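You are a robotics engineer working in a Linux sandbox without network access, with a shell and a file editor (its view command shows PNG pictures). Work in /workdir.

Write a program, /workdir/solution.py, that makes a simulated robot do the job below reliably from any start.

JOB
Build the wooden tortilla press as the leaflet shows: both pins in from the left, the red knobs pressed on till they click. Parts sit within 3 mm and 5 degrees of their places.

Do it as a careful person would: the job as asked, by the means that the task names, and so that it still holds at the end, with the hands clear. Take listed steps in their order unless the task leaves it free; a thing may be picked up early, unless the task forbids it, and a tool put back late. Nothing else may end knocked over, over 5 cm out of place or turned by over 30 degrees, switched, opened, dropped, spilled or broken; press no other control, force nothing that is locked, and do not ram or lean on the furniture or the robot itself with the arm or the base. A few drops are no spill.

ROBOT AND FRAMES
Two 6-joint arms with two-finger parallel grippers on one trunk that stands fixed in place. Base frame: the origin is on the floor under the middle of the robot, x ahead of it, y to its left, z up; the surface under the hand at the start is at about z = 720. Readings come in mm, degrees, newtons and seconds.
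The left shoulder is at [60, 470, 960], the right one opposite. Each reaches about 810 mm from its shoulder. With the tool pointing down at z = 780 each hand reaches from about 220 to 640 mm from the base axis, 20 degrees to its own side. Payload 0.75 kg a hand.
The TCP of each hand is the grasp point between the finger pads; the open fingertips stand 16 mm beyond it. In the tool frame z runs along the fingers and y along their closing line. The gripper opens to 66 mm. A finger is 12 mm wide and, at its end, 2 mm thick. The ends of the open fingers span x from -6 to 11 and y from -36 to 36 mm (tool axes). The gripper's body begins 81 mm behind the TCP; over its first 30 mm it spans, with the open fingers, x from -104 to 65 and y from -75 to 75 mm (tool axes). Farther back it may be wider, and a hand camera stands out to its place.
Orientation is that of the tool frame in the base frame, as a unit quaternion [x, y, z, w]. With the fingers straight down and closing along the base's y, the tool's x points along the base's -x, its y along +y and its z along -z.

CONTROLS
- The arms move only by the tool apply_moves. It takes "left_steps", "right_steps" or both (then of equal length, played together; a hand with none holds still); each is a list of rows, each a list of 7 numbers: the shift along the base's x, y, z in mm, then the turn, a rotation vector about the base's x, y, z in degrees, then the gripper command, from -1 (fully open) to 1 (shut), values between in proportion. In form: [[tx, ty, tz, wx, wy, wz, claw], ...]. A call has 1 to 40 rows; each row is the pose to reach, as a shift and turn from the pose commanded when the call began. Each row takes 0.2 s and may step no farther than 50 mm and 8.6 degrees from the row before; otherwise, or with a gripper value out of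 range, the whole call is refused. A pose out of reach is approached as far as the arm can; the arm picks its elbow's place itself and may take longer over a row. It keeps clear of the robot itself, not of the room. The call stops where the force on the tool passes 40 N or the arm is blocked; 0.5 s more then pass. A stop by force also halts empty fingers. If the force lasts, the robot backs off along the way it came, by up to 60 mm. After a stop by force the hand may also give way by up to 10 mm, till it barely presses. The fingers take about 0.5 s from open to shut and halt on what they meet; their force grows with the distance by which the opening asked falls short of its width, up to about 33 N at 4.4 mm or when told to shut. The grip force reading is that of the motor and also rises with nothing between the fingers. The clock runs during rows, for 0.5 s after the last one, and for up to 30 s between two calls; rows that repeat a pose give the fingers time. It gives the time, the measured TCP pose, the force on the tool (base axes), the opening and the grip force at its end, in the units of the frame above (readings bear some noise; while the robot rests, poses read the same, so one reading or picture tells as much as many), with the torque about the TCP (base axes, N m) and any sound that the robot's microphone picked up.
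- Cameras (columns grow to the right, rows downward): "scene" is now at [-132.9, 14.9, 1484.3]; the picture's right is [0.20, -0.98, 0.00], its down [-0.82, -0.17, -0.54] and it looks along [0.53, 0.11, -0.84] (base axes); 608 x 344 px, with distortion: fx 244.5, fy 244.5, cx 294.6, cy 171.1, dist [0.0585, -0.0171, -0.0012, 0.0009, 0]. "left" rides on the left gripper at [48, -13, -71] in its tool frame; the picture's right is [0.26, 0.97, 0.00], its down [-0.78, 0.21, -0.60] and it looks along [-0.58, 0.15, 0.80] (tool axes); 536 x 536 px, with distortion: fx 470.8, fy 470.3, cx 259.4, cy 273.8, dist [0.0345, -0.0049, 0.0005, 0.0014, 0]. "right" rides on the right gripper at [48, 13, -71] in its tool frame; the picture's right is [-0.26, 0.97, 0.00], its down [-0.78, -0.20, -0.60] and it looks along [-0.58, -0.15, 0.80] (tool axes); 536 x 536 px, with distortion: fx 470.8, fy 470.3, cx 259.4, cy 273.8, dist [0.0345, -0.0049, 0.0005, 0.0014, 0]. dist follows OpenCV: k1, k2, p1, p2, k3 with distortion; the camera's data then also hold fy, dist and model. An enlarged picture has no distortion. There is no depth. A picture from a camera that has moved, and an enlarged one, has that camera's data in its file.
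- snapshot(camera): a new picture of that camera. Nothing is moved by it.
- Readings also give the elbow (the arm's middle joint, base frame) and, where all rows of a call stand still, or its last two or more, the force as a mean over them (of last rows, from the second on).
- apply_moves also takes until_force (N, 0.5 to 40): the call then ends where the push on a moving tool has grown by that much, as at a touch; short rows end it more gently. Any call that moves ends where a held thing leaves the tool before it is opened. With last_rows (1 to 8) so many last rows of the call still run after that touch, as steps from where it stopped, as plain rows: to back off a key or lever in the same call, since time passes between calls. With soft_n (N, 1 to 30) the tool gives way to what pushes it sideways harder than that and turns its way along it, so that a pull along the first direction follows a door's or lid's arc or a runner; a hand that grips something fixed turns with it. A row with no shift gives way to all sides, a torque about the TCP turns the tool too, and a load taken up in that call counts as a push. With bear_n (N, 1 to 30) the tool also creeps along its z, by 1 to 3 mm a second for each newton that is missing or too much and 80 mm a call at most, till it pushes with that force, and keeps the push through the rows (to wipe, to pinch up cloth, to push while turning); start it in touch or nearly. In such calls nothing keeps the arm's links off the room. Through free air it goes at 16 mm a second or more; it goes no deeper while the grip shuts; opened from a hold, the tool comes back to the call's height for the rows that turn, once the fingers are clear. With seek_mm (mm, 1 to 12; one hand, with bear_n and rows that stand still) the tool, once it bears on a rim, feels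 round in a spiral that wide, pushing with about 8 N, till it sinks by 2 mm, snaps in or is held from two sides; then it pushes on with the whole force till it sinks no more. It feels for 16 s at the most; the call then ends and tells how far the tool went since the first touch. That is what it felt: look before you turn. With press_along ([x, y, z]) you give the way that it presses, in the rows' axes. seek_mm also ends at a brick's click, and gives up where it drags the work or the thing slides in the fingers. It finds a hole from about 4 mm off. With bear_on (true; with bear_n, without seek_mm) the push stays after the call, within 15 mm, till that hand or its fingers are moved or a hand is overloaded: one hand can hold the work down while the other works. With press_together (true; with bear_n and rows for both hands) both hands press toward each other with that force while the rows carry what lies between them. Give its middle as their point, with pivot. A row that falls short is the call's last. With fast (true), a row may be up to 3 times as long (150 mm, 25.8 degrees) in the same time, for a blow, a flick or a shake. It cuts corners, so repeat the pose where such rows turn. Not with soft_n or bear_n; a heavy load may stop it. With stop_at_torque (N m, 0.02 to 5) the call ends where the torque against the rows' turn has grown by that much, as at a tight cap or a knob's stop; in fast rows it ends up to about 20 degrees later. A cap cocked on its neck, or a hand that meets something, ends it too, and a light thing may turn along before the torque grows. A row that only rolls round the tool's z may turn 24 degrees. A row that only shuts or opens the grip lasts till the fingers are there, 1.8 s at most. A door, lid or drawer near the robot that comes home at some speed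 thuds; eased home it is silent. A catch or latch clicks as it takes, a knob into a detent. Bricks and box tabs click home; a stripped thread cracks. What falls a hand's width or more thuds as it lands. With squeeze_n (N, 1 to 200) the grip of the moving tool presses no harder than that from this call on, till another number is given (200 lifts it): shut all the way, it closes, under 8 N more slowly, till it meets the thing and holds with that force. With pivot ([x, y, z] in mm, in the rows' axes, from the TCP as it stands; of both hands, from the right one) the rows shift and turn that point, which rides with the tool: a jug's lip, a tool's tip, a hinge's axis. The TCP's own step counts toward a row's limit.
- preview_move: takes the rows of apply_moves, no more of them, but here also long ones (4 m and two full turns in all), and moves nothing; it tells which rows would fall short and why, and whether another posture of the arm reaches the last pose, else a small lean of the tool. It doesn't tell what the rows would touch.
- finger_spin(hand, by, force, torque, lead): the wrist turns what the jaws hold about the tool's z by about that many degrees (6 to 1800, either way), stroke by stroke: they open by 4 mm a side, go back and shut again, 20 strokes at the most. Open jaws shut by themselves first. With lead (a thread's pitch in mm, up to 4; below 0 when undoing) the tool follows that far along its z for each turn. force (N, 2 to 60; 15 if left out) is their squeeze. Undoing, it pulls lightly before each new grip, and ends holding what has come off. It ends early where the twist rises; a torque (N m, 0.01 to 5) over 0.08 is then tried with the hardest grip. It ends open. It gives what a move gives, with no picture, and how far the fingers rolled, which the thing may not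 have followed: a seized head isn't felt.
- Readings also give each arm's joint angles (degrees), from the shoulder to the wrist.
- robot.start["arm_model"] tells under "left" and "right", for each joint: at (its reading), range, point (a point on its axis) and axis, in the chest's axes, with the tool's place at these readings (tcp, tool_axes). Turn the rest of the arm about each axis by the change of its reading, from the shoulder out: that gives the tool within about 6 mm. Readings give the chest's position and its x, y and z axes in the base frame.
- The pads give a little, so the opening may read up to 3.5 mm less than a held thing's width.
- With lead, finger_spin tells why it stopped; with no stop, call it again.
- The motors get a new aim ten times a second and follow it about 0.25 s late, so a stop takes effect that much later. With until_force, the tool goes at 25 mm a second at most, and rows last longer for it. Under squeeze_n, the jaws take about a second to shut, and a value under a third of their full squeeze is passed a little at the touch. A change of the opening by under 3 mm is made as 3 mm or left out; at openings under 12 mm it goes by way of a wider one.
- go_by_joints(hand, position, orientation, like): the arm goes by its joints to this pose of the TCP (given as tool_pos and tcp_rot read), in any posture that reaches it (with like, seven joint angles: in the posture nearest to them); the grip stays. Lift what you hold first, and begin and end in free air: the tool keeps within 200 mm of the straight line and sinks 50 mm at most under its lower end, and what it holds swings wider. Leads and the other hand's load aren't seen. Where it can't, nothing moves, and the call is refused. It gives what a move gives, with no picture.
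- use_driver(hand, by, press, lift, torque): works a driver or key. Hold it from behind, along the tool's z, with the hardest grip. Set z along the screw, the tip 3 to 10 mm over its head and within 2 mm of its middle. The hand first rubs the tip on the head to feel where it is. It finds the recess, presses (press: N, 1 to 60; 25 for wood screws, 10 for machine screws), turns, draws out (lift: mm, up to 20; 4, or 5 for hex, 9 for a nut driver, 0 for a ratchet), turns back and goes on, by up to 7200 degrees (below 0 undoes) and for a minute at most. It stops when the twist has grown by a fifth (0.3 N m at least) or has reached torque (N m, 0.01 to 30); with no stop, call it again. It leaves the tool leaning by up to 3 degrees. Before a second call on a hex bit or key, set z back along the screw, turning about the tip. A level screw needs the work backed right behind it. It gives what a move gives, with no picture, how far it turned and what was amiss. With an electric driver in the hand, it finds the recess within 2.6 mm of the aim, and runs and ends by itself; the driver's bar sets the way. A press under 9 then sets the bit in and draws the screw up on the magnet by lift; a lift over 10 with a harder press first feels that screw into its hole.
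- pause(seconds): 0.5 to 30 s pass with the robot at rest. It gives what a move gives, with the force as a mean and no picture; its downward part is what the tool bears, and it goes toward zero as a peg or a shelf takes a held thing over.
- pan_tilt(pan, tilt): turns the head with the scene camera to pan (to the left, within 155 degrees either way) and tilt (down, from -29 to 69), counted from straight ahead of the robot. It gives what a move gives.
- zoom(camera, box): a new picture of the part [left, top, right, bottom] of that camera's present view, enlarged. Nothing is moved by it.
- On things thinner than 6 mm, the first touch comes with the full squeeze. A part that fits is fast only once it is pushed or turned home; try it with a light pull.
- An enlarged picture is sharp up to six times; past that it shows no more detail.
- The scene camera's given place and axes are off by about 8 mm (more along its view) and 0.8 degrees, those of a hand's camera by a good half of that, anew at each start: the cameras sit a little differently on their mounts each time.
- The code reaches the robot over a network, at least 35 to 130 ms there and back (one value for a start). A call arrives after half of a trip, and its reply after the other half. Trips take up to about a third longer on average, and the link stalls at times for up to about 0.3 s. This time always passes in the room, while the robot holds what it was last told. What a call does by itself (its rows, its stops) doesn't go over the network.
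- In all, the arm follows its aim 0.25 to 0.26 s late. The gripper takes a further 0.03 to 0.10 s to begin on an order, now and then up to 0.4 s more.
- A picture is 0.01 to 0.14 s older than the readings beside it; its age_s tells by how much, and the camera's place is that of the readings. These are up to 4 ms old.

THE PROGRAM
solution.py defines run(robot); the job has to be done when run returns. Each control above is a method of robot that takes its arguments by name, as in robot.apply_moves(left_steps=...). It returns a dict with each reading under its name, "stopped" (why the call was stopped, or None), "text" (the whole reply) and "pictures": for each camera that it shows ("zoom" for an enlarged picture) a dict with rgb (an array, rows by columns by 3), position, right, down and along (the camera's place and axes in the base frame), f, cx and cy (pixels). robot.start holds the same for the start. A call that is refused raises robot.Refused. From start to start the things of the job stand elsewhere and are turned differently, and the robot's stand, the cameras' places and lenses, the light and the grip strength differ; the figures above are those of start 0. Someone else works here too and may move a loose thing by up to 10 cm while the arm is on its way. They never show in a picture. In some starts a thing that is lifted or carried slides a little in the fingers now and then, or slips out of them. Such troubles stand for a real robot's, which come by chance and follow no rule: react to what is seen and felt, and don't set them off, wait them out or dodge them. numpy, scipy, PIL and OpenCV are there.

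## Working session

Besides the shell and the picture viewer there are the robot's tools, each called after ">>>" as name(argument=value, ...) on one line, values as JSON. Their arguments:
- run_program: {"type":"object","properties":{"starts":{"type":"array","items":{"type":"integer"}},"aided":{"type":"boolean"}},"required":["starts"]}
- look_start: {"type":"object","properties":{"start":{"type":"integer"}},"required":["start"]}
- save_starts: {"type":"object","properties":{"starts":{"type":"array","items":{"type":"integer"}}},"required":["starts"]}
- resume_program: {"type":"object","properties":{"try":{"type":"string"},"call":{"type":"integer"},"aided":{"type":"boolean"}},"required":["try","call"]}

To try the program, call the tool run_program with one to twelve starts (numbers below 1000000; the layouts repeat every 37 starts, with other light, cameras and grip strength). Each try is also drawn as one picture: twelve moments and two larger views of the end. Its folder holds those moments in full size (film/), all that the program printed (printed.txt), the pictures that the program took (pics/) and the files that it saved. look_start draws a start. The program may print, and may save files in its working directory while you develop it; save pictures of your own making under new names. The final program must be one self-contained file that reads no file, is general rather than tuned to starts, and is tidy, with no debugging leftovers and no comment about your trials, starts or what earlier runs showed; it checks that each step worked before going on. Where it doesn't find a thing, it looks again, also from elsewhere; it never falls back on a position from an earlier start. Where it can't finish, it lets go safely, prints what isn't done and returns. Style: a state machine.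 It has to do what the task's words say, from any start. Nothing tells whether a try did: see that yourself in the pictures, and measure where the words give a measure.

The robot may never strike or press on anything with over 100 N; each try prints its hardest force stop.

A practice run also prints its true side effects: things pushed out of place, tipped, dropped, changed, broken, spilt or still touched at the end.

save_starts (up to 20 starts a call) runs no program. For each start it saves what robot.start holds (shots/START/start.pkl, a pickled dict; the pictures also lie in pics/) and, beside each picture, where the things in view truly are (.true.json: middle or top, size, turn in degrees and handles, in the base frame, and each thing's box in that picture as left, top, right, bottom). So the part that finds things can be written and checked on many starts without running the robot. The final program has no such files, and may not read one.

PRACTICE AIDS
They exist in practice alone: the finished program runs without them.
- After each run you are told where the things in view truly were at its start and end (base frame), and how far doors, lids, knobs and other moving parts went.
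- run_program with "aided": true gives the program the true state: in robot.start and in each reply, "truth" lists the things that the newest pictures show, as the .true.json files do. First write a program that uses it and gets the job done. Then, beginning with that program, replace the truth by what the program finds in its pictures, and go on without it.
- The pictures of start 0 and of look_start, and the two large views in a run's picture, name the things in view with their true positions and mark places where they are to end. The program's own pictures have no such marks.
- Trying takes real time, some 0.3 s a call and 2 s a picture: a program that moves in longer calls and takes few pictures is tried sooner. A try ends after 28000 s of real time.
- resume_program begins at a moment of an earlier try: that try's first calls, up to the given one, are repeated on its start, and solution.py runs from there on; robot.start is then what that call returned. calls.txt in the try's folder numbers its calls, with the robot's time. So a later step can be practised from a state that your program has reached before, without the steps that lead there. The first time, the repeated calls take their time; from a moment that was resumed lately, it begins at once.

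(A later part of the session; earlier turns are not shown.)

```bash
cd /workdir; cat src/g_grasps.py; sed -n 1,290p src/h_job.py
```

```text
# ------------------------------------------------------------------------------------------------ planning grasps

# Where a part can be pinched: the closing axis, the width, the point between the pads, and how poor a hold that is.
GRIPS = {"block": [(X, 32, (0, 0, 28), 0), (Y, 22, (0, 0, 28), 0.5), (Z, 58, (0, 0, 15), 3)],
         "post": [(X, 32, (0, 0, 52), 0), (Y, 30, (0, 0, 48), 0.3)],
         "lid": [(Y, 40, (-11, 0, 29), 0)],
         "bar": [(Y, 32, (0, 0, 0), 0), (Y, 32, (22, 0, 0), 1.5), (Z, 14, (0, 0, 0), 1)],
         "lever": [(Y, 24, (0, 0, 0), 0), (Z, 24, (0, 0, 0), 1)],
         "pin": [(X, 22, (0, 8, 0), 0), (X, 10, (0, -25, 0), 2)],
         "knob": [(X, 22, (0, -10, 0), 0), (Y, 19, (0, -9.5, 0), 2)]}
# A loose part may be met a little askew, so that the jaws turn it as they shut: the tool's turn, and its cost.
SKEWS = [(0 * Z, 0), *((sign * turn, cost) for turn, cost in ((15 * Z, 2.5), (30 * Z, 6), (10 * X, 4)) for sign in (1, -1))]
LIFTS = [40 * Z, 18 * Z]


class Grasp:
    """The tool's pose in a part's axes, the width between the pads, and how poor a hold it is."""

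    def __init__(self, T, width, cost=0.0, family=None):
        self.pose, self.width, self.cost, self.family = T, width, cost, family


@functools.cache
def grasps(kind):
    found, seen = [], set()
    for (across, width, point, cost), sign, angle in itertools.product(GRIPS[kind], (1, -1), range(0, 360, 15)):
        T, along = pose(point), carry(pose(turn=angle * across), np.roll(across, 1))
        T[:3, :3] = np.c_[np.cross(sign * across, along), sign * across, along]
        family = min(tuple((S @ T).round(2).ravel()) for S in SYMMETRIES[kind])
        if family not in seen:
            seen.add(family)
            found += [Grasp(T @ pose(depth * Z - FINGERTIP), width, cost + (11 - depth) / 5, family) for depth in (11, 8, 5.5, 3.5, 1.5)]
    return found


def standoff(kind, T):
    """How far the tool, at the pose T in a part's axes, has to draw back for the fingers to be well clear of the part."""
    points = carry(inv(T), SHAPES[kind].skin)
    return max(35.0, FINGERTIP[2] + 12 - points[np.abs(points[:, 0] - FINGERTIP[0]) < 20, 2].min(initial=0))


class Stance(NamedTuple):
    """An arm at a part: the part's pose, the tool's pose, and how wide the jaws can open there."""
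    cost: float
    arm: Arm
    grasp: Grasp
    part: np.ndarray
    tool: np.ndarray
    opening: float

    @property
    def price(self):
        return self.cost + self.grasp.cost


class Planner:
    """Finds grasps that suit a part both where it lies and where it has to go."""

    def __init__(self, rig, bench, part):
        self.bench, self.part, self.kind = bench, part, part.kind
        self.clutter = rig.clutter([part, *(arm.tool for arm in rig.arms)])
        self.itself = Cluster([(part.kind, np.eye(4))])

    @staticmethod
    def effort(arm, T, offsets):
        lean = np.arccos(np.clip(-T[2, 2], -1, 1)) / DEGREE
        if lean > 72 or (strain := arm.strain(T)) == np.inf:
            return np.inf
        return (strain + arm.strain(shifted(T, offsets[0]))) / 2 + (lean / 50) ** 2

    def stance(self, arm, grasp, T, offsets, skews=SKEWS[:1], least=1.8):
        """The best way to have the part at the pose T, or at one that looks the same, and to carry it by the offsets."""
        options, best = [], None
        for S, (turn, penalty) in itertools.product(SYMMETRIES[self.kind], skews):
            askew = grasp.pose @ pose(10 * Z, turn) @ pose(-10 * Z)
            options.append((penalty + self.effort(arm, T @ S @ askew, offsets), T @ S, askew))
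        for cost, part, askew in sorted(options, key=lambda option: option[0])[:8]:
            tool, back = part @ askew, standoff(self.kind, askew)
            if cost >= (best.cost if best else np.inf) or arm.strain(tool @ pose(-back * Z)) == np.inf:
                continue
            for play in (14, 8) if np.allclose(askew, grasp.pose) else (30, 20):
                opening = min(grasp.width + play, WIDE_OPEN)
                opened, shut = empty_hand(arm.name, opening), empty_hand(arm.name, grasp.width)
                checks = [(self.clutter, opened, tool), (self.itself, opened, askew),
                          *((self.clutter, opened, tool @ pose(-share * back * Z)) for share in (0.4, 1)),
                          *((self.clutter, shut, shifted(tool, offset)) for offset in (0 * Z, *offsets))]
                room = 30.0
                for cluster, hand, where in checks:
                    room = min(room, cluster.clearance(hand, where)) if room >= least else room
                total = cost + 0.6 * max(6 - room, 0) + 2 * max(2 - room, 0)
                if room >= least and total < (best.cost if best else np.inf):
                    best = Stance(total, arm, grasp, part, tool, opening)
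        return best

    def stances(self, arms, T, offsets, skews=SKEWS[:1], least=1.8):
        found = (self.stance(arm, grasp, T, offsets, skews, least) for arm in arms for grasp in grasps(self.kind))
        return {(stance.arm, stance.grasp): stance for stance in found if stance}

    @staticmethod
    def blindness(stance, nose, way):
        """How badly the hand's camera sees the part's nose go in."""
        camera = stance.tool @ stance.arm.camera.local
        sight = unit(carry(stance.part, nose) - camera[:3, 3])
        return 2 * max(abs(sight @ way) - 0.6, 0) + 4 * (sight @ camera[:3, 2] < 0.87)

    def direct(self, picks, places, nose, way):
        """The cost and the stance at the pick of the best grasp that serves at both ends."""
        options = [(pick.price + places[key].cost + self.blindness(places[key], nose, way), pick)
                   for key, pick in picks.items() if key in places]
        return min(options, key=lambda option: option[0], default=(np.inf, None))

    def rests(self):
        """Poses in which the part could wait for another grasp, in an empty cradle or on the table, and how poor each is."""
        board, rolls = self.bench.board, self.kind in ("pin", "knob")
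        for T in (board.pose @ pose(place) for place in STOCK[self.kind] if rolls):
            if not self.bench.overlaps(self.part, T):
                yield T, 0.0
        for (x, y), up in itertools.product(((350, 190), (350, -190), (340, 330), (340, -330)), UPWARD[self.kind]):
            for T in resting_poses(self.kind, up, 30):
                penalty = carry(T, SHAPES[self.kind].middle)[2] / 20 + (4 if rolls and up[2] else 0)
                T = shifted(T, (x, y + board.at[1], board.at[2] - BOARD_THICKNESS))
                if self.clutter.clearance(self.itself, shifted(T, 12 * Z)) > 10:
                    yield T, penalty

    def staged(self, picks, places):
        """The best way by a rest on the table: its cost, the stance at the pick and the stance at the rest."""
        def families(stances):
            found = {}
            for stance in sorted(stances, key=lambda stance: stance.price):
                found.setdefault((stance.arm, stance.grasp.family), []).append(stance)
            return list(found.values())[:24]

        def legs(groups, T):
            variants = [T @ S for S in SYMMETRIES[self.kind][::max(1, len(SYMMETRIES[self.kind]) // 8)]]
            efforts = [min(self.effort(group[0].arm, V @ group[0].grasp.pose, LIFTS) for V in variants) for group in groups]
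            return sorted(((group[0].price + effort, group) for group, effort in zip(groups, efforts)), key=lambda leg: leg[0])

        def checked(options, T):
            for stance in (stance for cost, group in options[:8] if cost < np.inf for stance in group):
                if rest := self.stance(stance.arm, stance.grasp, T, LIFTS):
                    return stance.price + rest.cost, stance, rest
            return np.inf, None, None

        picks, places, best = families(picks), families(places), (np.inf, None, None)
        options = []
        for T, penalty in self.rests():
            if picks and (first := legs(picks, T))[0][0] < np.inf:
                second = legs(places, T)
                options.append((penalty + first[0][0] + (second[0][0] if places else 0), penalty, T, first, second))
        for least, penalty, T, first, second in sorted(options, key=lambda option: option[0]):
            if least >= best[0]:
                break
            cost, pick, rest = checked(first, T)
            cost += penalty + (checked(second, T)[0] if places else 0)
            best = min(best, (cost, pick, rest), key=lambda option: option[0])
        return best


def touching(rig, arm, body, point, way, ahead=0 * X, keep_off=()):
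    """A tool pose in which the shut fingers touch a body near a point, ready to push along `way` and to go on by `ahead`."""
    hand, target = empty_hand(arm.name, 0), Cluster([(body.kind, body.pose)])
    tools, options, best = [arm.tool for arm in rig.arms], [], (np.inf, None)
    clutter, fixed = rig.clutter(tools, keep_off, body), rig.clutter([*tools, body])
    for heading, lean, roll in itertools.product(range(0, 360, 15), (10, 14, 18, 24, 32, 45, 58), range(0, 360, 15)):
        rotation = pointing(heading, lean, roll)
        T = shifted(rotation, point - carry(rotation, FINGERTIP))
        if (square := rotation[:3, 2] @ way) > -0.13 and (strain := arm.strain(T)) < np.inf:
            options.append(((strain + arm.strain(shifted(T, ahead))) / 2 + 4 * (1 - square), T))
    for cost, T in sorted(options, key=lambda option: option[0]):
        if cost >= best[0]:
            break
        back = 0.0
        while back < 15 and (gap := target.clearance(hand, shifted(T, -back * way))) < -0.2:
            back -= gap
        T = shifted(T, -back * way)
        room = min([clutter.clearance(hand, T), *(fixed.clearance(hand, shifted(T, ahead * k / 5)) for k in range(1, 6) if ahead.any())])
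        if back < 15 and room > 0.5 and clutter.clearance(hand, shifted(T, -6 * way)) > -1:
            best = min(best, (cost + back / 4 + 0.6 * max(8 - room, 0), T), key=lambda option: option[0])
    if best[1] is None:
        raise Trouble(f"the {arm.name} fingers cannot get at the {body.kind}")
    return best[1]


# ------------------------------------------------------------------------------------------------ the leaflet

class Mating(NamedTuple):
    """How a kind of part goes to its seat, in the base's axes."""
    hand: str  # the arm that usually does it
    way: np.ndarray  # the direction in which the part goes home
    nose: np.ndarray  # the point of the part that has to be right
    gates: list  # offsets from the seat, in free air, at which the part is lined up
    stages: list  # distances from the seat, in touch, at which the progress is checked
    stride: float = 6  # the longest push, which also limits the force where the part sticks
    slack: float = 1.5  # how far short of its seat the part may be let go


MATINGS = {"block": Mating("left", -Z, -TENON * Z, [36 * Z, 18 * Z], [8, 0]),
           "post": Mating("left", -Z, -TENON * Z, [36 * Z, 18 * Z], [8, 0]),
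           "lid": Mating("right", -Z, LID_HOLE, [12 * X + 97 * Z, 50 * Z], [30, 19, 5, 0]),
           "bar": Mating("left", -Z, 0 * Z, [32 * Z, 13 * Z], [3, 0]),
           "lever": Mating("right", -Z, LEVER_HOLE, [52 * Z, 32 * Z], [20, 5, 0]),
           "pin": Mating("left", -Y, -PIN_LENGTH * Y, [125 * Y, 103 * Y], [80, 52, 19, 0], 9.5, 6),
           "knob": Mating("right", Y, 0 * Y, [-33 * Y, -15 * Y], [5])}
# These parts lie flat on what is under them, and nothing but their pin fixes them lengthwise.
SLIDING = ("lid", "lever")
# How far a seated part may give when it is touched: blocks and posts rock in their mortises.
PLAY = {**dict.fromkeys(("block", "post"), spread((0.15, 0.15, 0.25), (1.0, 0.6, 0.5))),
        **dict.fromkeys(SLIDING, spread((0.4, 0.3, 0.02), (0.02, 0.02, 0.2))),
        "bar": spread(0.12, 0.2), "pin": spread((0.15, 0.4, 0.15), 0.1), "knob": spread(0.12, 0.25)}
# The point of a part that later parts have to meet.
MEETINGS = {"block": BLOCK_HOLE, "post": POST_HOLE, "lid": np.array([-25.0, 0, 38]), "lever": LEVER_HOLE, "pin": -PIN_LENGTH * Y}


class Step(NamedTuple):
    """A step of the leaflet: where the part's origin belongs in the base's axes, and the steps whose parts guide it."""
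    name: str
    kind: str
    place: tuple
    guides: tuple = ()


STEPS = [RIGHT_BLOCK := Step("right hinge block", "block", (100, -31.5, 0)),
         LEFT_BLOCK := Step("left hinge block", "block", (100, 31.5, 0)),
         RIGHT_POST := Step("right lever post", "post", (-100, -27.5, 0)),
         LEFT_POST := Step("left lever post", "post", (-100, 27.5, 0)),
         LID := Step("lid", "lid", (15.8, 0, 0), (RIGHT_BLOCK, LEFT_BLOCK)),
         HINGE_PIN := Step("hinge pin", "pin", (100, 42.5, 28.2), (LEFT_BLOCK, LID, RIGHT_BLOCK)),
         Step("hinge knob", "knob", (100, -44.7, 28.2), (HINGE_PIN,)),
         Step("pressure bar", "bar", (-9.3, 0, 45.2), (LID,)),
         LEVER := Step("lever", "lever", (1, 0, 64.2), (RIGHT_POST, LEFT_POST)),
         LEVER_PIN := Step("lever pin", "pin", (-100, 42.5, 64.5), (LEFT_POST, LEVER, RIGHT_POST)),
         Step("lever knob", "knob", (-100, -44.7, 64.5), (LEVER_PIN,))]


# ------------------------------------------------------------------------------------------------ the job

DRAWN_EDGE = 255.0  # the base's near edge comes this far toward the robot
ATTEMPTS = 8


class State(enum.Enum):
    SURVEY = enum.auto()
    DRAW_BASE = enum.auto()
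    NEXT_STEP = enum.auto()
    PICK = enum.auto()
    SET_ASIDE = enum.auto()
    MATE = enum.auto()
    PUSH_HOME = enum.auto()
    RETURN_BASE = enum.auto()
    LET_GO = enum.auto()
    REPORT = enum.auto()
    DONE = enum.auto()


class Job:
    """The state machine. Each state is a method that does its work, checks it, and names the next state."""

    def __init__(self, robot):
        self.rig = Rig(robot)
        self.bench, self.belief = Bench(self.rig), self.rig.belief
        self.base = self.bench.base
        self.state, self.step, self.arm = State.SURVEY, STEPS[0], self.rig.left
        self.placed, self.clicked, self.attempts = {}, set(), {}
        self.eyes, self.exits = [], {}

    def run(self):
        # For each state: its work, the state to go on with after trouble, and the one to go on with when it is given up.
        table = {State.SURVEY: (self.survey, State.SURVEY, State.REPORT),
                 State.DRAW_BASE: (self.draw_base, State.DRAW_BASE, State.RETURN_BASE),
                 State.NEXT_STEP: (self.next_step, State.NEXT_STEP, State.LET_GO),
                 State.PICK: (self.pick, State.NEXT_STEP, State.LET_GO),
                 State.SET_ASIDE: (self.set_aside, State.NEXT_STEP, State.LET_GO),
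                 State.MATE: (self.mate, State.NEXT_STEP, State.LET_GO),
                 State.PUSH_HOME: (self.push_home, State.NEXT_STEP, State.LET_GO),
                 State.LET_GO: (self.let_go, State.LET_GO, State.RETURN_BASE),
                 State.RETURN_BASE: (self.return_base, State.RETURN_BASE, State.REPORT),
                 State.REPORT: (self.report, State.REPORT, State.DONE)}
        while self.state is not State.DONE:
            work, retry, give_up = table[self.state]
            key = (self.state, self.step)
            self.attempts[key] = self.attempts.get(key, 0) + 1
            if self.attempts[key] > ATTEMPTS * {State.NEXT_STEP: 3, State.RETURN_BASE: 2}.get(self.state, 1):
                self.state = give_up
                continue
            try:
                self.state = work()
            except (Trouble, self.rig.robot.Refused) as trouble:
                print(f"{self.state.name.lower()} ({self.step.name}): {trouble}")
                self.state = retry
            self.withdraw()

    # ---------------------------------------------------------------- looking

    def look(self, at, arms=None, width=260):
        """Looks at a spot with the head and with the hands. Gives the views and the share of each body's edges found."""
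        arms = self.eyes if arms is None else arms
        views = [self.rig.shoot(arm, at, width) for arm in (None, *arms)]
        return views, self.rig.look(views, self.bench.things + [finger for arm in arms if arm.gap > 15 for finger in arm.fingers])

    def loosen_press(self, moved):
        self.belief.loosen(self.base, moved * spread((1, 1, 0.15), (0.1, 0.2, 0.4)))
        for part in self.placed.values():
            self.belief.loosen(part, moved * PLAY[part.kind])

    def look_at_base(self, at, moved):
        """Looks at a spot of the press, which may have been moved by some millimetres."""
        self.loosen_press(moved)
        saved = self.belief.save()
        views, shares = self.look(at, width=300)
        if shares.get(self.base, 1) < 0.75:
            self.belief.restore(saved)
            shares = self.bench.find_base(views)
        for part in self.placed.values():
            if shares.get(part, 1) < 0.45:
                self.belief.loosen(part, spread(1.5, 1.5))
        return views, shares

    def watch(self, moved):
        """Looks at the part in the working hand and at what lies round it. Tells whether it is still held as it was."""
        arm, part = self.arm, self.arm.held
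        self.check_hold(arm)
        before = part.local
        self.belief.loosen(part, (0.4 + moved) * spread((0.5, 0.1, 0.5), (0.15, 0.8, 0.15)), arm.pose)
        views, shares = self.look_at_base(carry(part.pose, MATINGS[part.kind].nose), moved)
        if shares.get(part, 0) < 0.3 and not self.bench.find_in_hand(arm, views):
            raise Trouble(f"the {part.kind} is not to be seen in the hand")
        distance, angle = mismatch(part.kind, before, part.local)
        return distance < 6 and angle < 7

    def check_hold(self, arm):
        if arm.held and abs(arm.gap + 1.5 - arm.grasp.width) > 4.5:
            part, arm.held = arm.held, None
            self.belief.put(part, self.bench.board, part.pose, spread(1, 1))
            part.known = False
            raise Trouble(f"the {part.kind} has slipped from the fingers")

    def search(self, parts, centre, radius, sights):
        """Looks at a region from one side after another, till the parts are found."""
        arm = self.rig.left if centre[1] > self.bench.board.at[1] else self.rig.right
        self.rig.park(self.rig.other(arm))
        for forward_share, inward_share in sights:
            if (T := self.rig.vantage(arm, centre, (forward_share, -inward_share * arm.side, -1), 380)) is None:
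                continue
            self.rig.travel(arm, T)
            views, _ = self.look(centre, [arm], 350)
            self.find(parts, views, centre, radius)
            if all(part.known for part in parts):
                return

    def find(self, parts, views, centre, radius):
        for part in parts:
            part.known = part.known or self.bench.find_in_stock(part, views)
        for part in parts:
            part.known = part.known or self.bench.find(part, views, centre, radius)

    def follow_up(self, views, shares):
        """Searches for loose parts that are not where they were. Tells whether all is as it was."""
        same = True
        for part in self.bench.parts:
            if shares.get(part, 1) < 0.25 and part.root is self.rig.room and part not in self.placed.values():
                before, part.known = part.pose, False
                if not self.bench.choose(part, views, [(before, spread(3, 3), pose(part.middle))], part.parent, 0.3):
                    self.bench.find(part, views, part.middle, 125)
                same = same and part.known and mismatch(part.kind, before, part.pose) < (4, 5)
        return same

    def locate(self):
        """The parts that could serve the present step; if none is known, they are searched for."""
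        parts = [part for part in self.bench.parts if part.kind == self.step.kind and part not in self.placed.values()]
        mating, seat, board = MATINGS[self.step.kind], self.seat(self.step), self.bench.board.pose
        lost = [part for part in parts if not part.known]
        if lost and length(lost[0].middle - carry(seat, SHAPES[self.step.kind].middle)) < length(mating.gates[0]) + 30:
            views, _ = self.look_at_base(seat[:3, 3], 1)
            guesses = [(seat @ pose(-depth * mating.way), spread(3, 3), seat) for depth in range(0, int(length(mating.gates[-1])), 8)]
            self.bench.choose(lost[0], views, guesses, self.base, 0.35)
        regions = [*(part.middle * (1, 1, 0) + board[2, 3] * Z for part in lost),
                   *carry(board, [(20, 330, 10), (0, -220, 10), (-200, 170, 0), (-200, -170, 0), (-60, 0, 20), (-190, 400, 0), (-190, -400, 0)])]
        for k, centre in enumerate(regions):
            if any(part.known for part in parts) and (k >= len(lost) or all(part.known for part in parts)):
                break
            self.search(parts, centre, 170, [(0.45, 0.35), (0.1, 0.7)])
        near = [part for part in parts if part.known and mismatch(part.kind, part.pose, seat)[0] < 30]
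        return near or [part for part in parts if part.known]

    # ---------------------------------------------------------------- seats

    def seat(self, step, guides=None):
        """The pose that a step's part should have, given where the parts that guide it truly are."""
        offset, guides = np.zeros(3), guides or step.guides
        for guide in guides:
            offset += (carry(self.placed[guide].local, MEETINGS[guide.kind]) - MEETINGS[guide.kind] - guide.place) / len(guides)
        return self.base.pose @ pose(step.place + offset * (1, step.kind != "pin", 1))

    def misfit(self, step, part):
        """How far a part is short of its seat, how far its nose is beside it, and by how much the part is turned."""
        mating, seat = MATINGS[step.kind], self.seat(step)
        points = np.array([SHAPES[step.kind].middle, mating.nose])
        middle, nose = points - carry(inv(seat) @ part.pose, points)
        return middle @ mating.way, length(np.cross(nose, mating.way)), mismatch(part.kind, part.pose, seat)[1]

    def sits(self, step, tolerance):
        short, aside, angle = self.misfit(step, self.placed[step])
        if step.kind in ("pin", "knob"):
            return abs(short) < tolerance and aside < 6 and (step.kind == "pin" or step in self.clicked)
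        return abs(short) < tolerance and aside < tolerance and angle < 4.5

    def thread(self, step, pin, on, doubt):
        """Notes that a pin lies in its holes and has gone further by `on`; only its depth is in much doubt."""
        T = self.seat(step) @ pose((self.misfit(step, pin)[0] - on) * Y - 0.5 * Z)
        self.belief.put(pin, self.base, T, spread((0.5, doubt, 0.4), 0.4), T @ pose(-42.5 * Y))

    def gates(self):
        return [self.base.pose[:3, :3] @ gate for gate in MATINGS[self.step.kind].gates]

    def way(self, kind):
        return self.base.pose[:3, :3] @ MATINGS[kind].way

    # ---------------------------------------------------------------- getting clear

    def withdraw(self, *arms):
        """Takes hands out of tight places by the ways noted for them, opening those that hold nothing."""
        for arm in arms or list(self.exits):
            opening, poses = self.exits.pop(arm, (None, []))
            try:
                self.check_hold(arm)
            except Trouble as trouble:
                print(trouble)
            try:
                if opening and not arm.held and arm.opening < opening - 1:
                    self.rig.grip(arm, opening)
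                if poses:
                    self.rig.follow(arm, *poses, step=8)
            except (Trouble, self.rig.robot.Refused) as trouble:
                print(f"drawing back: {trouble}")

    def release(self, stance, part, parent):
        """Lets go of a part, draws back, and looks where the part has come to rest."""
        arm = stance.arm
        back = standoff(part.kind, inv(part.pose) @ arm.pose)
        if arm.held:
            self.belief.put(part, parent, part.pose, spread(1.0, 1.5), pose(part.middle))
        arm.held, self.exits[arm] = None, (stance.opening, [arm.pose @ pose(-back * Z)])
        self.withdraw(arm)
        views, shares = self.look_at_base(part.middle, 0.5)
        if shares.get(part, 0) < 0.3 and not self.bench.choose(part, views, [(part.pose, spread(4, 5), pose(part.middle))], parent, 0.3):
            part.known = False
            raise Trouble(f"the {part.kind} is not where it was let go")

    def set_fingers(self, body, points, way, ahead=0 * X, keep_off=()):
        """Sets shut fingers on a body, ready to push along `way`; `points` gives each arm's point in the body's axes.

        Two hands keep to their own sides of a screen thought between them.
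        """
        relative, spot = {}, carry(body.pose, list(points.values())).mean(axis=0)
        for arm, point in points.items():
            screen = [("screen", pose(spot, (90 - 90 * arm.side) * Z))] * (len(points) - 1)
            T = touching(self.rig, arm, body, carry(body.pose, point), way, ahead, [*keep_off, *screen])
            relative[arm], arm.opening = inv(body.pose) @ T, 0
            self.rig.travel(arm, shifted(T, 45 * Z - 7 * way))
            self.eyes = [*dict.fromkeys([*self.eyes, arm])]
        self.look_at_base(spot, 0.3)
        for arm in points:
            T = body.pose @ relative[arm]
            self.note_exit(arm, T, way)
            self.rig.follow(arm, shifted(T, -6 * way), step=8)
            self.rig.settle(arm, shifted(T, -5 * way), way=way)
        self.look_at_base(spot, 0.3)
        self.rig.press({arm: (body.pose @ relative[arm], FINGERTIP, way) for arm in points}, 0, 1)

    def note_exit(self, arm, T, way):
        self.exits[arm] = (None, [shifted(T, -6 * way), shifted(T, 45 * Z - 7 * way)])
```

```bash
cd /workdir; sed -n 290,710p src/h_job.py
```

```text
        self.exits[arm] = (None, [shifted(T, -6 * way), shifted(T, 45 * Z - 7 * way)])

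    def shove(self, moves, way, most):
        """Pushes on with the fingers that are set, each by its shift. Gives the shifts that were made."""
        before = {arm: carry(arm.pose, FINGERTIP) for arm in moves}
        self.rig.press({arm: (shifted(arm.pose, by), FINGERTIP, way) for arm, by in moves.items()}, most / 3, most, 0.5)
        for arm in moves:
            self.note_exit(arm, arm.pose, way)
        return {arm: carry(arm.pose, FINGERTIP) - before[arm] for arm in moves}

    # ---------------------------------------------------------------- the states

    def survey(self):
        """Finds the board and the parts, and how the cameras sit on the hands."""
        rig, bench = self.rig, self.bench
        attempt = self.attempts[self.state, self.step] - 1
        rig.anchor()
        rig.move({arm: arm.swing(arm.q, inverse(arm.side, PARK[arm.name])) for arm in rig.arms})
        rig.turn_head((0, 10, -10)[attempt % 3], 52 - 3 * (attempt // 3))
        if self.look(bench.board.at, [], 650)[1].get(bench.board, 0) < 0.4:
            raise Trouble("the board is not to be seen")
        views = [rig.shoot(None, carry(bench.board.pose, (0, -230, 10)), 330)]
        for arm in rig.arms:
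            T = rig.vantage(arm, carry(bench.board.pose, (-20, 160 * arm.side, 10)), (0.5, -0.4 * arm.side, -1), 360)
            rig.travel(arm, T if T is not None else PARK[arm.name])
        for arm in rig.arms:
            views.append(rig.shoot(arm))
            if not rig.fit_camera_mount(arm, views[-1]):
                print(f"the {arm.name} camera does not show its fingers well")
        rig.look(views, bench.things + rig.left.fingers + rig.right.fingers)
        for side, centre in ((-1, (0, -230, 10)), (1, (20, 340, 20))):
            parts = [part for part in bench.parts if SIDES[MATINGS[part.kind].hand] == side]
            for part in parts:
                part.known = part.known or (side < 0 and bench.find_in_stock(part, views))
            if not all(part.known for part in parts):
                self.search(parts, carry(bench.board.pose, centre), 185, [(0.45, 0.35), (0.7, 0.1), (0.15, 0.7)])
        return State.DRAW_BASE

    def draw_base(self):
        """Pinches the wall between a near mortise and the base's edge, lifts it over the brackets and draws it near."""
        rig, bench, board = self.rig, self.bench, self.bench.board
        goal = DRAWN_EDGE + 120 - board.at[0]
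        if bench.along < goal + 15:
            return State.NEXT_STEP
        options = []
        for arm, lean in itertools.product(rig.arms, (0, 4, 8, 12, 17)):
            wall, rotation = np.array([-113.75, (28 - lean / 6) * arm.side, -9.5]), pointing(-90 * arm.side, lean)
            grasp = shifted(rotation, wall - carry(rotation, FINGERTIP))
            options.append((arm.strain(self.base.pose @ grasp) + lean / 12, arm, wall, grasp))
        _, arm, wall, grasp = min(options, key=lambda option: option[0])
        rig.park(rig.other(arm))
        self.eyes, arm.opening = [arm], 21.5
        rig.travel(arm, self.base.pose @ shifted(grasp, 45 * Z))
        for height in (45, 16):
            rig.settle(arm, self.base.pose @ shifted(grasp, height * Z), tolerance=1.5)
            self.look_at_base(carry(self.base.pose, wall), 0)
        rig.settle(arm, self.base.pose @ shifted(grasp, 13 * Z), tolerance=0.7, way=Z)
        self.exits[arm] = (21.5, [shifted(arm.pose, 25 * Z)])
        if rig.press({arm: (self.base.pose @ grasp, FINGERTIP, -Z)}, 0, 2) > 3:
            raise Trouble("the finger does not go into the mortise")
        rig.grip(arm, 0)
        if not 8 < arm.gap < 16:
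            raise Trouble("the fingers have missed the base")
        level, poses = board.at[2] + BRACKET_HEIGHT + BASE_THICKNESS + wall[2], []
        for along in np.linspace(min(bench.along, -2), goal, 12):
            spot = carry(board.pose @ resting_base(along), wall)
            height = max(spot[2] + np.interp(along, (-112, 0), (1, 5)), level)
            poses.append(pose(np.r_[spot[:2], height], 1.5 * Y) @ shifted(grasp, -wall))
        try:
            start = carry(arm.pose, FINGERTIP)
            lift = (carry(poses[0], FINGERTIP) - start) * Z + X
            if rig.press({arm: (shifted(arm.pose, lift), FINGERTIP, Z)}, 3, 6, 2) > 3.5:
                spot = start
            else:
                rig.move({arm: arm.line(*poses[1:], step=7)}, {arm: (FINGERTIP, 2 * Z - 2 * X)})
                spot = carry(board.pose @ resting_base(carry(inv(board.pose) @ arm.pose, FINGERTIP)[0] + 116), wall)
            rig.press({arm: (shifted(arm.pose, (spot - carry(arm.pose, FINGERTIP)) * Z), FINGERTIP, -Z)}, -2, 1, 2)
        finally:
            self.exits[arm] = (21.5, [shifted(arm.pose, 14 * Z), shifted(arm.pose, (10, 0, 50))])
            tip = carry(inv(board.pose) @ arm.pose, FINGERTIP)
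            T = shifted(board.pose @ resting_base(tip[0] + 116), (tip[1] - wall[1]) * Y)
            self.belief.put(self.base, board, T, spread((3, 3, 1), (0.5, 1, 2)))
        self.withdraw()
        self.look_at_base(self.base.at, 0)
        return State.DRAW_BASE

    def next_step(self):
        """Goes through the leaflet to the first step that is not done. The latest part must suit the one to come."""
        self.eyes = []
        for step in STEPS:
            self.step = step
            if step not in self.placed:
                self.arm = next((arm for arm in self.rig.arms if arm.held and arm.held.kind == step.kind), None)
                return State.MATE if self.arm else State.PICK
            latest = step == list(self.placed)[-1]
            if not self.sits(step, 2.8):
                if step.kind in ("pin", "knob") and self.misfit(step, self.placed[step])[1] < 6:
                    return State.PUSH_HOME
                if latest:
                    del self.placed[step]
                    return State.NEXT_STEP
        return State.RETURN_BASE

    def plan(self, parts):
        """The part to take and the stance in which to take it: straight to its seat if that is easy, else by a rest."""
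        mating, options = MATINGS[self.step.kind], []
        usual = [arm for arm in self.rig.arms if arm.name == mating.hand and not arm.held]
        for arms in (usual, [arm for arm in self.rig.arms if not arm.held]):
            for part in parts:
                planner = Planner(self.rig, self.bench, part)
                stocked = any(length(part.at - carry(self.bench.board.pose, place)) < 5 for place in STOCK[part.kind])
                fixed = part.parent is self.base or (stocked and part.kind in ("block", "post", "pin", "knob"))
                picks = planner.stances(arms, part.pose, LIFTS, SKEWS[:1] if fixed else SKEWS, least=0.6)
                places = planner.stances(arms, self.seat(self.step), self.gates())
                options.append((*planner.direct(picks, places, mating.nose, self.way(part.kind)), part))
                if arms is not usual:
                    cost, pick, _ = planner.staged(picks.values(), places.values())
                    options.append((cost + 3, pick, part))
            cost, stance, part = min(options, key=lambda option: option[0])
            if cost < 12:
                break
        if cost == np.inf:
            raise Trouble(f"no grasp suits the {self.step.kind}")
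        return part, stance

    def pick(self):
        """Takes the step's part and lifts it."""
        rig, parts = self.rig, self.locate()
        if not parts:
            raise Trouble(f"no {self.step.kind} is to be found")
        part, stance = self.plan(parts)
        planned, arm = part.pose, stance.arm
        relative = inv(planned) @ stance.tool
        back = pose(-standoff(part.kind, relative) * Z)
        rig.park(rig.other(arm))
        self.arm, self.eyes, arm.opening = arm, [arm], stance.opening
        rig.travel(arm, stance.tool @ back)
        self.belief.loosen(part, spread((0.7, 0.7, 0.1), (0.1, 0.1, 1)), pose(part.middle))
        views, shares = self.look(part.middle, width=300)
        if not self.follow_up(views, shares) or mismatch(part.kind, planned, part.pose)[0] > 8:
            return State.PICK
        T = part.pose @ relative
        self.exits[arm] = (stance.opening, [T @ back])
        rig.settle(arm, T @ back, tolerance=1.5, way=T[:3, 2])
        rig.follow(arm, T @ pose(-3 * Z), step=7)
        rig.settle(arm, T)
        rig.grip(arm, 0)
        if abs(arm.gap + 1.5 - stance.grasp.width) > 4.5:
            raise Trouble(f"the fingers have missed the {part.kind}")
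        self.take(part, stance.grasp.pose)
        arm.grasp = stance.grasp
        arm.unsettle(1)
        self.exits[arm] = (stance.opening, [shifted(arm.pose, lift) for lift in LIFTS[::-1]])
        self.withdraw()
        return State.MATE if arm.held else State.NEXT_STEP

    def take(self, part, grasp):
        """Notes that the working hand holds a part, with the tool at about this pose in the part's axes."""
        arm = self.arm
        self.belief.put(part, arm.tool, arm.pose @ inv(grasp), spread((1.8, 0.3, 1.8), (0.7, 2.5, 0.7)), arm.pose @ pose(8 * Z))
        arm.held = part

    def held_grasp(self):
        return Grasp(inv(self.arm.held.local), self.arm.grasp.width)

    def set_aside(self):
        """Sets the held part down on the table, in a pose from which a better grasp can be had."""
        rig, arm, part = self.rig, self.arm, self.arm.held
        planner = Planner(rig, self.bench, part)
        places = planner.stances(rig.arms, self.seat(self.step), self.gates()) if part.kind == self.step.kind else {}
        hold = [Stance(0.0, arm, self.held_grasp(), part.pose, arm.pose, 0.0)]
        rest = planner.staged(hold, places.values())[2] or planner.staged(hold, [])[2]
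        if rest is None:
            raise Trouble(f"there is no place to set the {part.kind} down")
        rig.park(rig.other(arm))
        self.eyes, spot = [arm], inv(self.bench.board.pose) @ rest.part
        rig.travel(arm, shifted(rest.tool, LIFTS[0]))
        for height in (LIFTS[0], 10 * Z):
            rig.settle(arm, shifted(self.bench.board.pose @ spot, height) @ inv(part.local), tolerance=1.5)
            self.watch(0)
        self.exits[arm] = (rest.opening, [shifted(arm.pose, 30 * Z)])
        rig.press({arm: (shifted(self.bench.board.pose @ spot, -3 * Z) @ inv(part.local), FINGERTIP, -Z)}, 0, 2)
        self.release(rest, part, self.bench.board)
        return State.NEXT_STEP

    def mate(self):
        """Carries the held part to its seat, lines it up, presses it in by stages and lets go."""
        rig, step, arm, part = self.rig, self.step, self.arm, self.arm.held
        mating, self.eyes = MATINGS[step.kind], [arm]
        rig.park(rig.other(arm))
        self.watch(0)
        stance = Planner(rig, self.bench, part).stance(arm, self.held_grasp(), self.seat(step), self.gates(), least=0.2)
        if stance is None:
            return State.SET_ASIDE
        self.take(part, inv(self.seat(step)) @ stance.tool)

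        def goal(offset):
            """The tool's pose, the nose and the way. A pin is steered by the hole that it has to enter next."""
            ahead = step.guides[np.digitize(offset[1], (79, 51))] if step.kind == "pin" else None
            T = self.seat(step, ahead and [ahead]) @ pose(offset) @ inv(part.local)
            return T, carry(part.local, mating.nose), self.way(step.kind)

        if step.kind == "knob":
            self.touch_pin(step.guides[0])
        if step.kind == "pin":
            self.back_upright(step, stance)
        rig.travel(arm, goal(mating.gates[0])[0])
        for gate in mating.gates:
            for _ in range(4):
                T, nose, way = goal(gate)
                rig.settle(arm, T, nose, 2.5 if gate is mating.gates[0] else 1.0, way)
                self.exits[arm] = (stance.opening, [goal(mating.gates[0])[0]])
                if not self.watch(0):
                    return State.MATE
                if apart(T, goal(gate)[0])[0] < (8 if gate is mating.gates[0] else 2.0):
                    break
        T, nose, way = goal(mating.gates[-1])
        rig.settle(arm, T, nose, 0.6, way)
        rig.heard = ""
        for depth in mating.stages:
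            self.exits[arm] = (stance.opening, [goal(gate)[0] for gate in mating.gates[::-1]])
            self.insert(goal, depth)
            if depth and step.kind in SLIDING:
                rig.settle(arm, *goal(depth * Z)[:2], 0.6, way if depth > 25 else self.way("pin"), free=False)
        if step.kind == "knob":
            self.snap_knob(lambda: goal(0 * Z))
        if step.kind in SLIDING:
            self.trim(stance)
        if step.kind == "pin":
            self.thread(step, part, 0, 1)
            arm.held = None
        self.release(stance, part, self.placed[step.guides[0]] if step.kind == "knob" else self.base)
        self.placed[step] = part
        if step.kind == "knob":
            self.push_pin(step.guides[0])
        return State.NEXT_STEP

    def insert(self, goal, depth):
        """Presses the held part on to a stage. Where it sticks, it is eased back, lined up again and rubbed round."""
        rig, arm, mating = self.rig, self.arm, MATINGS[self.step.kind]
        for radius in (0, 0, 2, 3.5):
            if radius:
                _, nose, way = goal(0 * Z)
                rig.move({arm: arm.circling(nose, way, radius)}, {arm: (nose, 4 * way)})
            short = self.misfit(self.step, arm.held)[0]
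            for stop in np.linspace(short, depth, 2 + int(max(short - depth, 0) / mating.stride))[1:]:
                if rig.press({arm: goal(-stop * mating.way)}, 1, 4) > 3:
                    break
            if not self.watch(1):
                raise Trouble(f"the {self.step.kind} has shifted in the fingers")
            short = self.misfit(self.step, arm.held)[0]
            if short < depth + (2.5 if depth else mating.slack):
                return
            T, nose, way = goal(-(short + 1.5) * mating.way)
            rig.move({arm: arm.correction(T, nose, 0.6)}, {arm: (nose, 0 * Z)})
        raise Trouble(f"the {self.step.kind} does not go in")

    def trim(self, stance):
        """Lets the part lie, looks whether its hole lines up, and slides it along with a fresh pinch till it does."""
        rig, arm, part = self.rig, self.arm, self.arm.held
        offset, arm.held = inv(self.seat(self.step)) @ part.pose, None
        for _ in range(4):
            flat = self.seat(self.step) @ pose(offset[:3, 3] * (1, 1, 0), turn_of(offset) * Z)
            self.belief.put(part, self.base, flat, spread((2, 1, 0.15), (0.1, 0.1, 0.8)))
            rig.grip(arm, stance.opening)
            self.look_at_base(carry(part.pose, MATINGS[part.kind].nose), 0.5)
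            offset = inv(self.seat(self.step)) @ part.pose
            if abs(offset[0, 3]) < 0.8:
                return
            rig.settle(arm, shifted(part.pose @ stance.grasp.pose, 1.5 * Z))
            rig.grip(arm, 0)
            rig.settle(arm, shifted(arm.pose, -offset[0, 3] * self.base.pose[:3, 0]), tolerance=0.3, free=False)
            offset[0, 3] = 0
        self.belief.loosen(part, spread((2, 1, 0), (0, 0, 0.8)))

    def back_upright(self, step, stance):
        """Sets the right fingers against the top of the block or post that a pin enters last, so that it cannot tip."""
        upright = self.placed[step.guides[-1]]
        point = MEETINGS[upright.kind] + (0, SHAPES[upright.kind].skin[:, 1].min(), 10)
        left_hand = [(kind, stance.tool @ T) for kind, T in hand_pieces("left", stance.opening)]
        self.set_fingers(upright, {self.rig.right: point}, -self.way("pin"), keep_off=left_hand)
        self.loosen_press(1)
        self.eyes = [self.arm]

    def touch_pin(self, step):
        """Sets the left fingers on a pin's head and pushes the pin home; they stay there."""
        self.set_fingers(self.placed[step], {self.rig.left: PIN_HEAD * Y}, self.way("pin"))
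        self.push_pin(step)

    def push_pin(self, step):
        """Pushes a pin home with the left fingers, which are on its head."""
        pin, way, arm = self.placed[step], self.way("pin"), self.rig.left
        for _ in range(8):
            short = self.misfit(step, pin)[0]
            if short < 1.3:
                return
            made = self.shove({arm: min(short, 15) * way}, way, 5)[arm] @ way
            self.thread(step, pin, made, 1 + abs(made) / 3)
            self.look_at_base(pin.at, 1.5)
        raise Trouble("the pin does not go home")

    def snap_knob(self, goal):
        """Presses knob and pin together, harder and harder, till the knob is heard to take."""
        rig, left, right = self.rig, self.rig.left, self.rig.right
        backing, way = left.q, self.way("knob")
        for force in (4, 9, 14, 18, 22, 26, 30, 34):
            T, nose, _ = goal()
            done = rig.move({right: right.correction(T, nose, 3), left: [backing]}, {right: (nose, force * way), left: (FINGERTIP, -force * way)})
            if "snap" in rig.heard or "click" in rig.heard:
                self.clicked.add(self.step)
            if self.step in self.clicked or not done:
                break
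        rig.move({right: [right.q], left: [left.q]}, {right: (), left: ()})
        self.belief.loosen(self.placed[self.step.guides[0]], spread((0.2, 1.5, 0.2), 0.2))

    def push_home(self):
        """Pushes a pin, or a knob on its pin, the rest of the way with shut fingers."""
        step, part, right = self.step, self.placed[self.step], self.rig.right
        self.rig.park(right)
        self.touch_pin(step if step.kind == "pin" else step.guides[0])
        if step.kind == "knob" and step not in self.clicked:
            self.rig.heard = ""
            self.set_fingers(part, {right: -KNOB_LENGTH * Y}, self.way("knob"))
            T = shifted(right.pose, self.misfit(step, part)[0] * self.way("knob"))
            self.snap_knob(lambda: (T, FINGERTIP, None))
            self.belief.loosen(part, spread((0.3, 3, 0.3), 1))
            self.withdraw(right)
            self.look_at_base(part.at, 1)
            self.push_pin(step.guides[0])
        return State.NEXT_STEP

    def let_go(self):
        """The job cannot be finished: what the hands hold is set down."""
        self.arm = next((arm for arm in self.rig.arms if arm.held), None)
        if self.arm is None:
            return State.RETURN_BASE
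        self.set_aside()
        return State.LET_GO

    def return_base(self):
        """Slides the base home with two fingertips on its near face, and nudges it sideways where the brackets catch it."""
        rig, bench = self.rig, self.bench
        self.eyes = []
        rig.park(*rig.arms)
        self.look_at_base(self.base.at, 0.5)
        near, far = bench.base_ends
        if bench.base_is_home:
            return State.REPORT
        if bench.along > -4 and abs(near[1]) > 0.6:
            return self.nudge_base(0)
        if -37 < bench.along < -26 and abs(far[1]) > 0.8:
            return self.nudge_base(1)
        # The near edge lies on the table at first. When the base tips on to the board, the fingers have to be set anew.
        low = near[2] < -3
        height = 8 if low else 21
        points = {arm: np.array([-120, 78 * arm.side, height - near[2] - BASE_THICKNESS]) for arm in rig.arms}
        self.set_fingers(self.base, points, X, (-bench.along - 110 * low) * X)
        self.eyes = []
        for stop in (-185, -150, -112, -90, -70, -50, -34, -17, 1.5):
            if stop < min(bench.along + 6, 0):
                continue
            self.slide_base(points, height, stop)
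            if low and stop > -130:
                break
            self.look_at_base(self.base.at, 0)
            if bench.along < stop - 5 or (stop == -34 and abs(bench.base_ends[1, 1]) > 0.8):
                break
        self.belief.loosen(self.base, spread((1, 1, 2), (0.5, 1, 0.5)))
        return State.RETURN_BASE

    def slide_base(self, points, height, stop):
        """Pushes the base on to a stop of its track and steers it toward the middle line, with the fingertips at a height."""
        bench, board = self.bench, self.bench.board
        most = 0.2 * (stop - bench.along)
        near, far = bench.base_ends[:, 1] - bench.base_ends[:, 1].clip(-most, most)
        course = pose((stop, (near + far) / 2, 0), (far - near) / 240 / DEGREE * Z) @ pose(-stop * X)
        target = shifted(board.pose @ course @ resting_base(min(stop, -2)), max(stop + 2, 0) * X)
        moves = {arm: carry(target, point) - carry(self.base.pose, point) for arm, point in points.items()}
        for arm, move in moves.items():
            move[2] = board.at[2] + height - carry(arm.pose, FINGERTIP)[2]
        lacking = np.mean([moves[arm] - made for arm, made in self.shove(moves, X, 8).items()], axis=0)
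        self.belief.put(self.base, board, shifted(target, -lacking[0] * X), spread((2.5, 2, 2), (0.5, 1.5, 1)))

    def nudge_base(self, end):
        """Pushes the base's near (0) or far (1) end sideways on to the middle line."""
        side = np.sign(self.bench.base_ends[end, 1])
        arm, way = self.rig.left if side > 0 else self.rig.right, -side * Y
        self.set_fingers(self.base, {arm: ((-60, 55)[end], 85 * side, -13)}, way)
        for _ in range(5):
            error = self.bench.base_ends[end, 1] * side
            if error < 0.45:
                break
            self.shove({arm: 0.75 * error * way}, way, 10)
            self.belief.loosen(self.base, spread((0.3, 0.5 + error / 2, 1.5), (0.5, 0.7, 0.2 + error / 8)))
            self.look_at_base(self.base.at, 0)
        return State.RETURN_BASE

    def report(self):
        """Takes the hands clear, has a last look, and says what is not done."""
        self.rig.park(*self.rig.arms)
        for part in self.placed.values():
            self.belief.loosen(part, spread(0.4, 0.4))
        self.eyes = []
        self.look_at_base(self.base.at, 0.5)
        undone = [step.name for step in STEPS if step not in self.placed or not self.sits(step, 3.0)]
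        if not self.bench.base_is_home:
            undone.append("base back in its brackets")
        print("Not done: " + ", ".join(undone) if undone else "The tortilla press is built.")
        return State.DONE


def run(robot):
    Job(robot).run()
```

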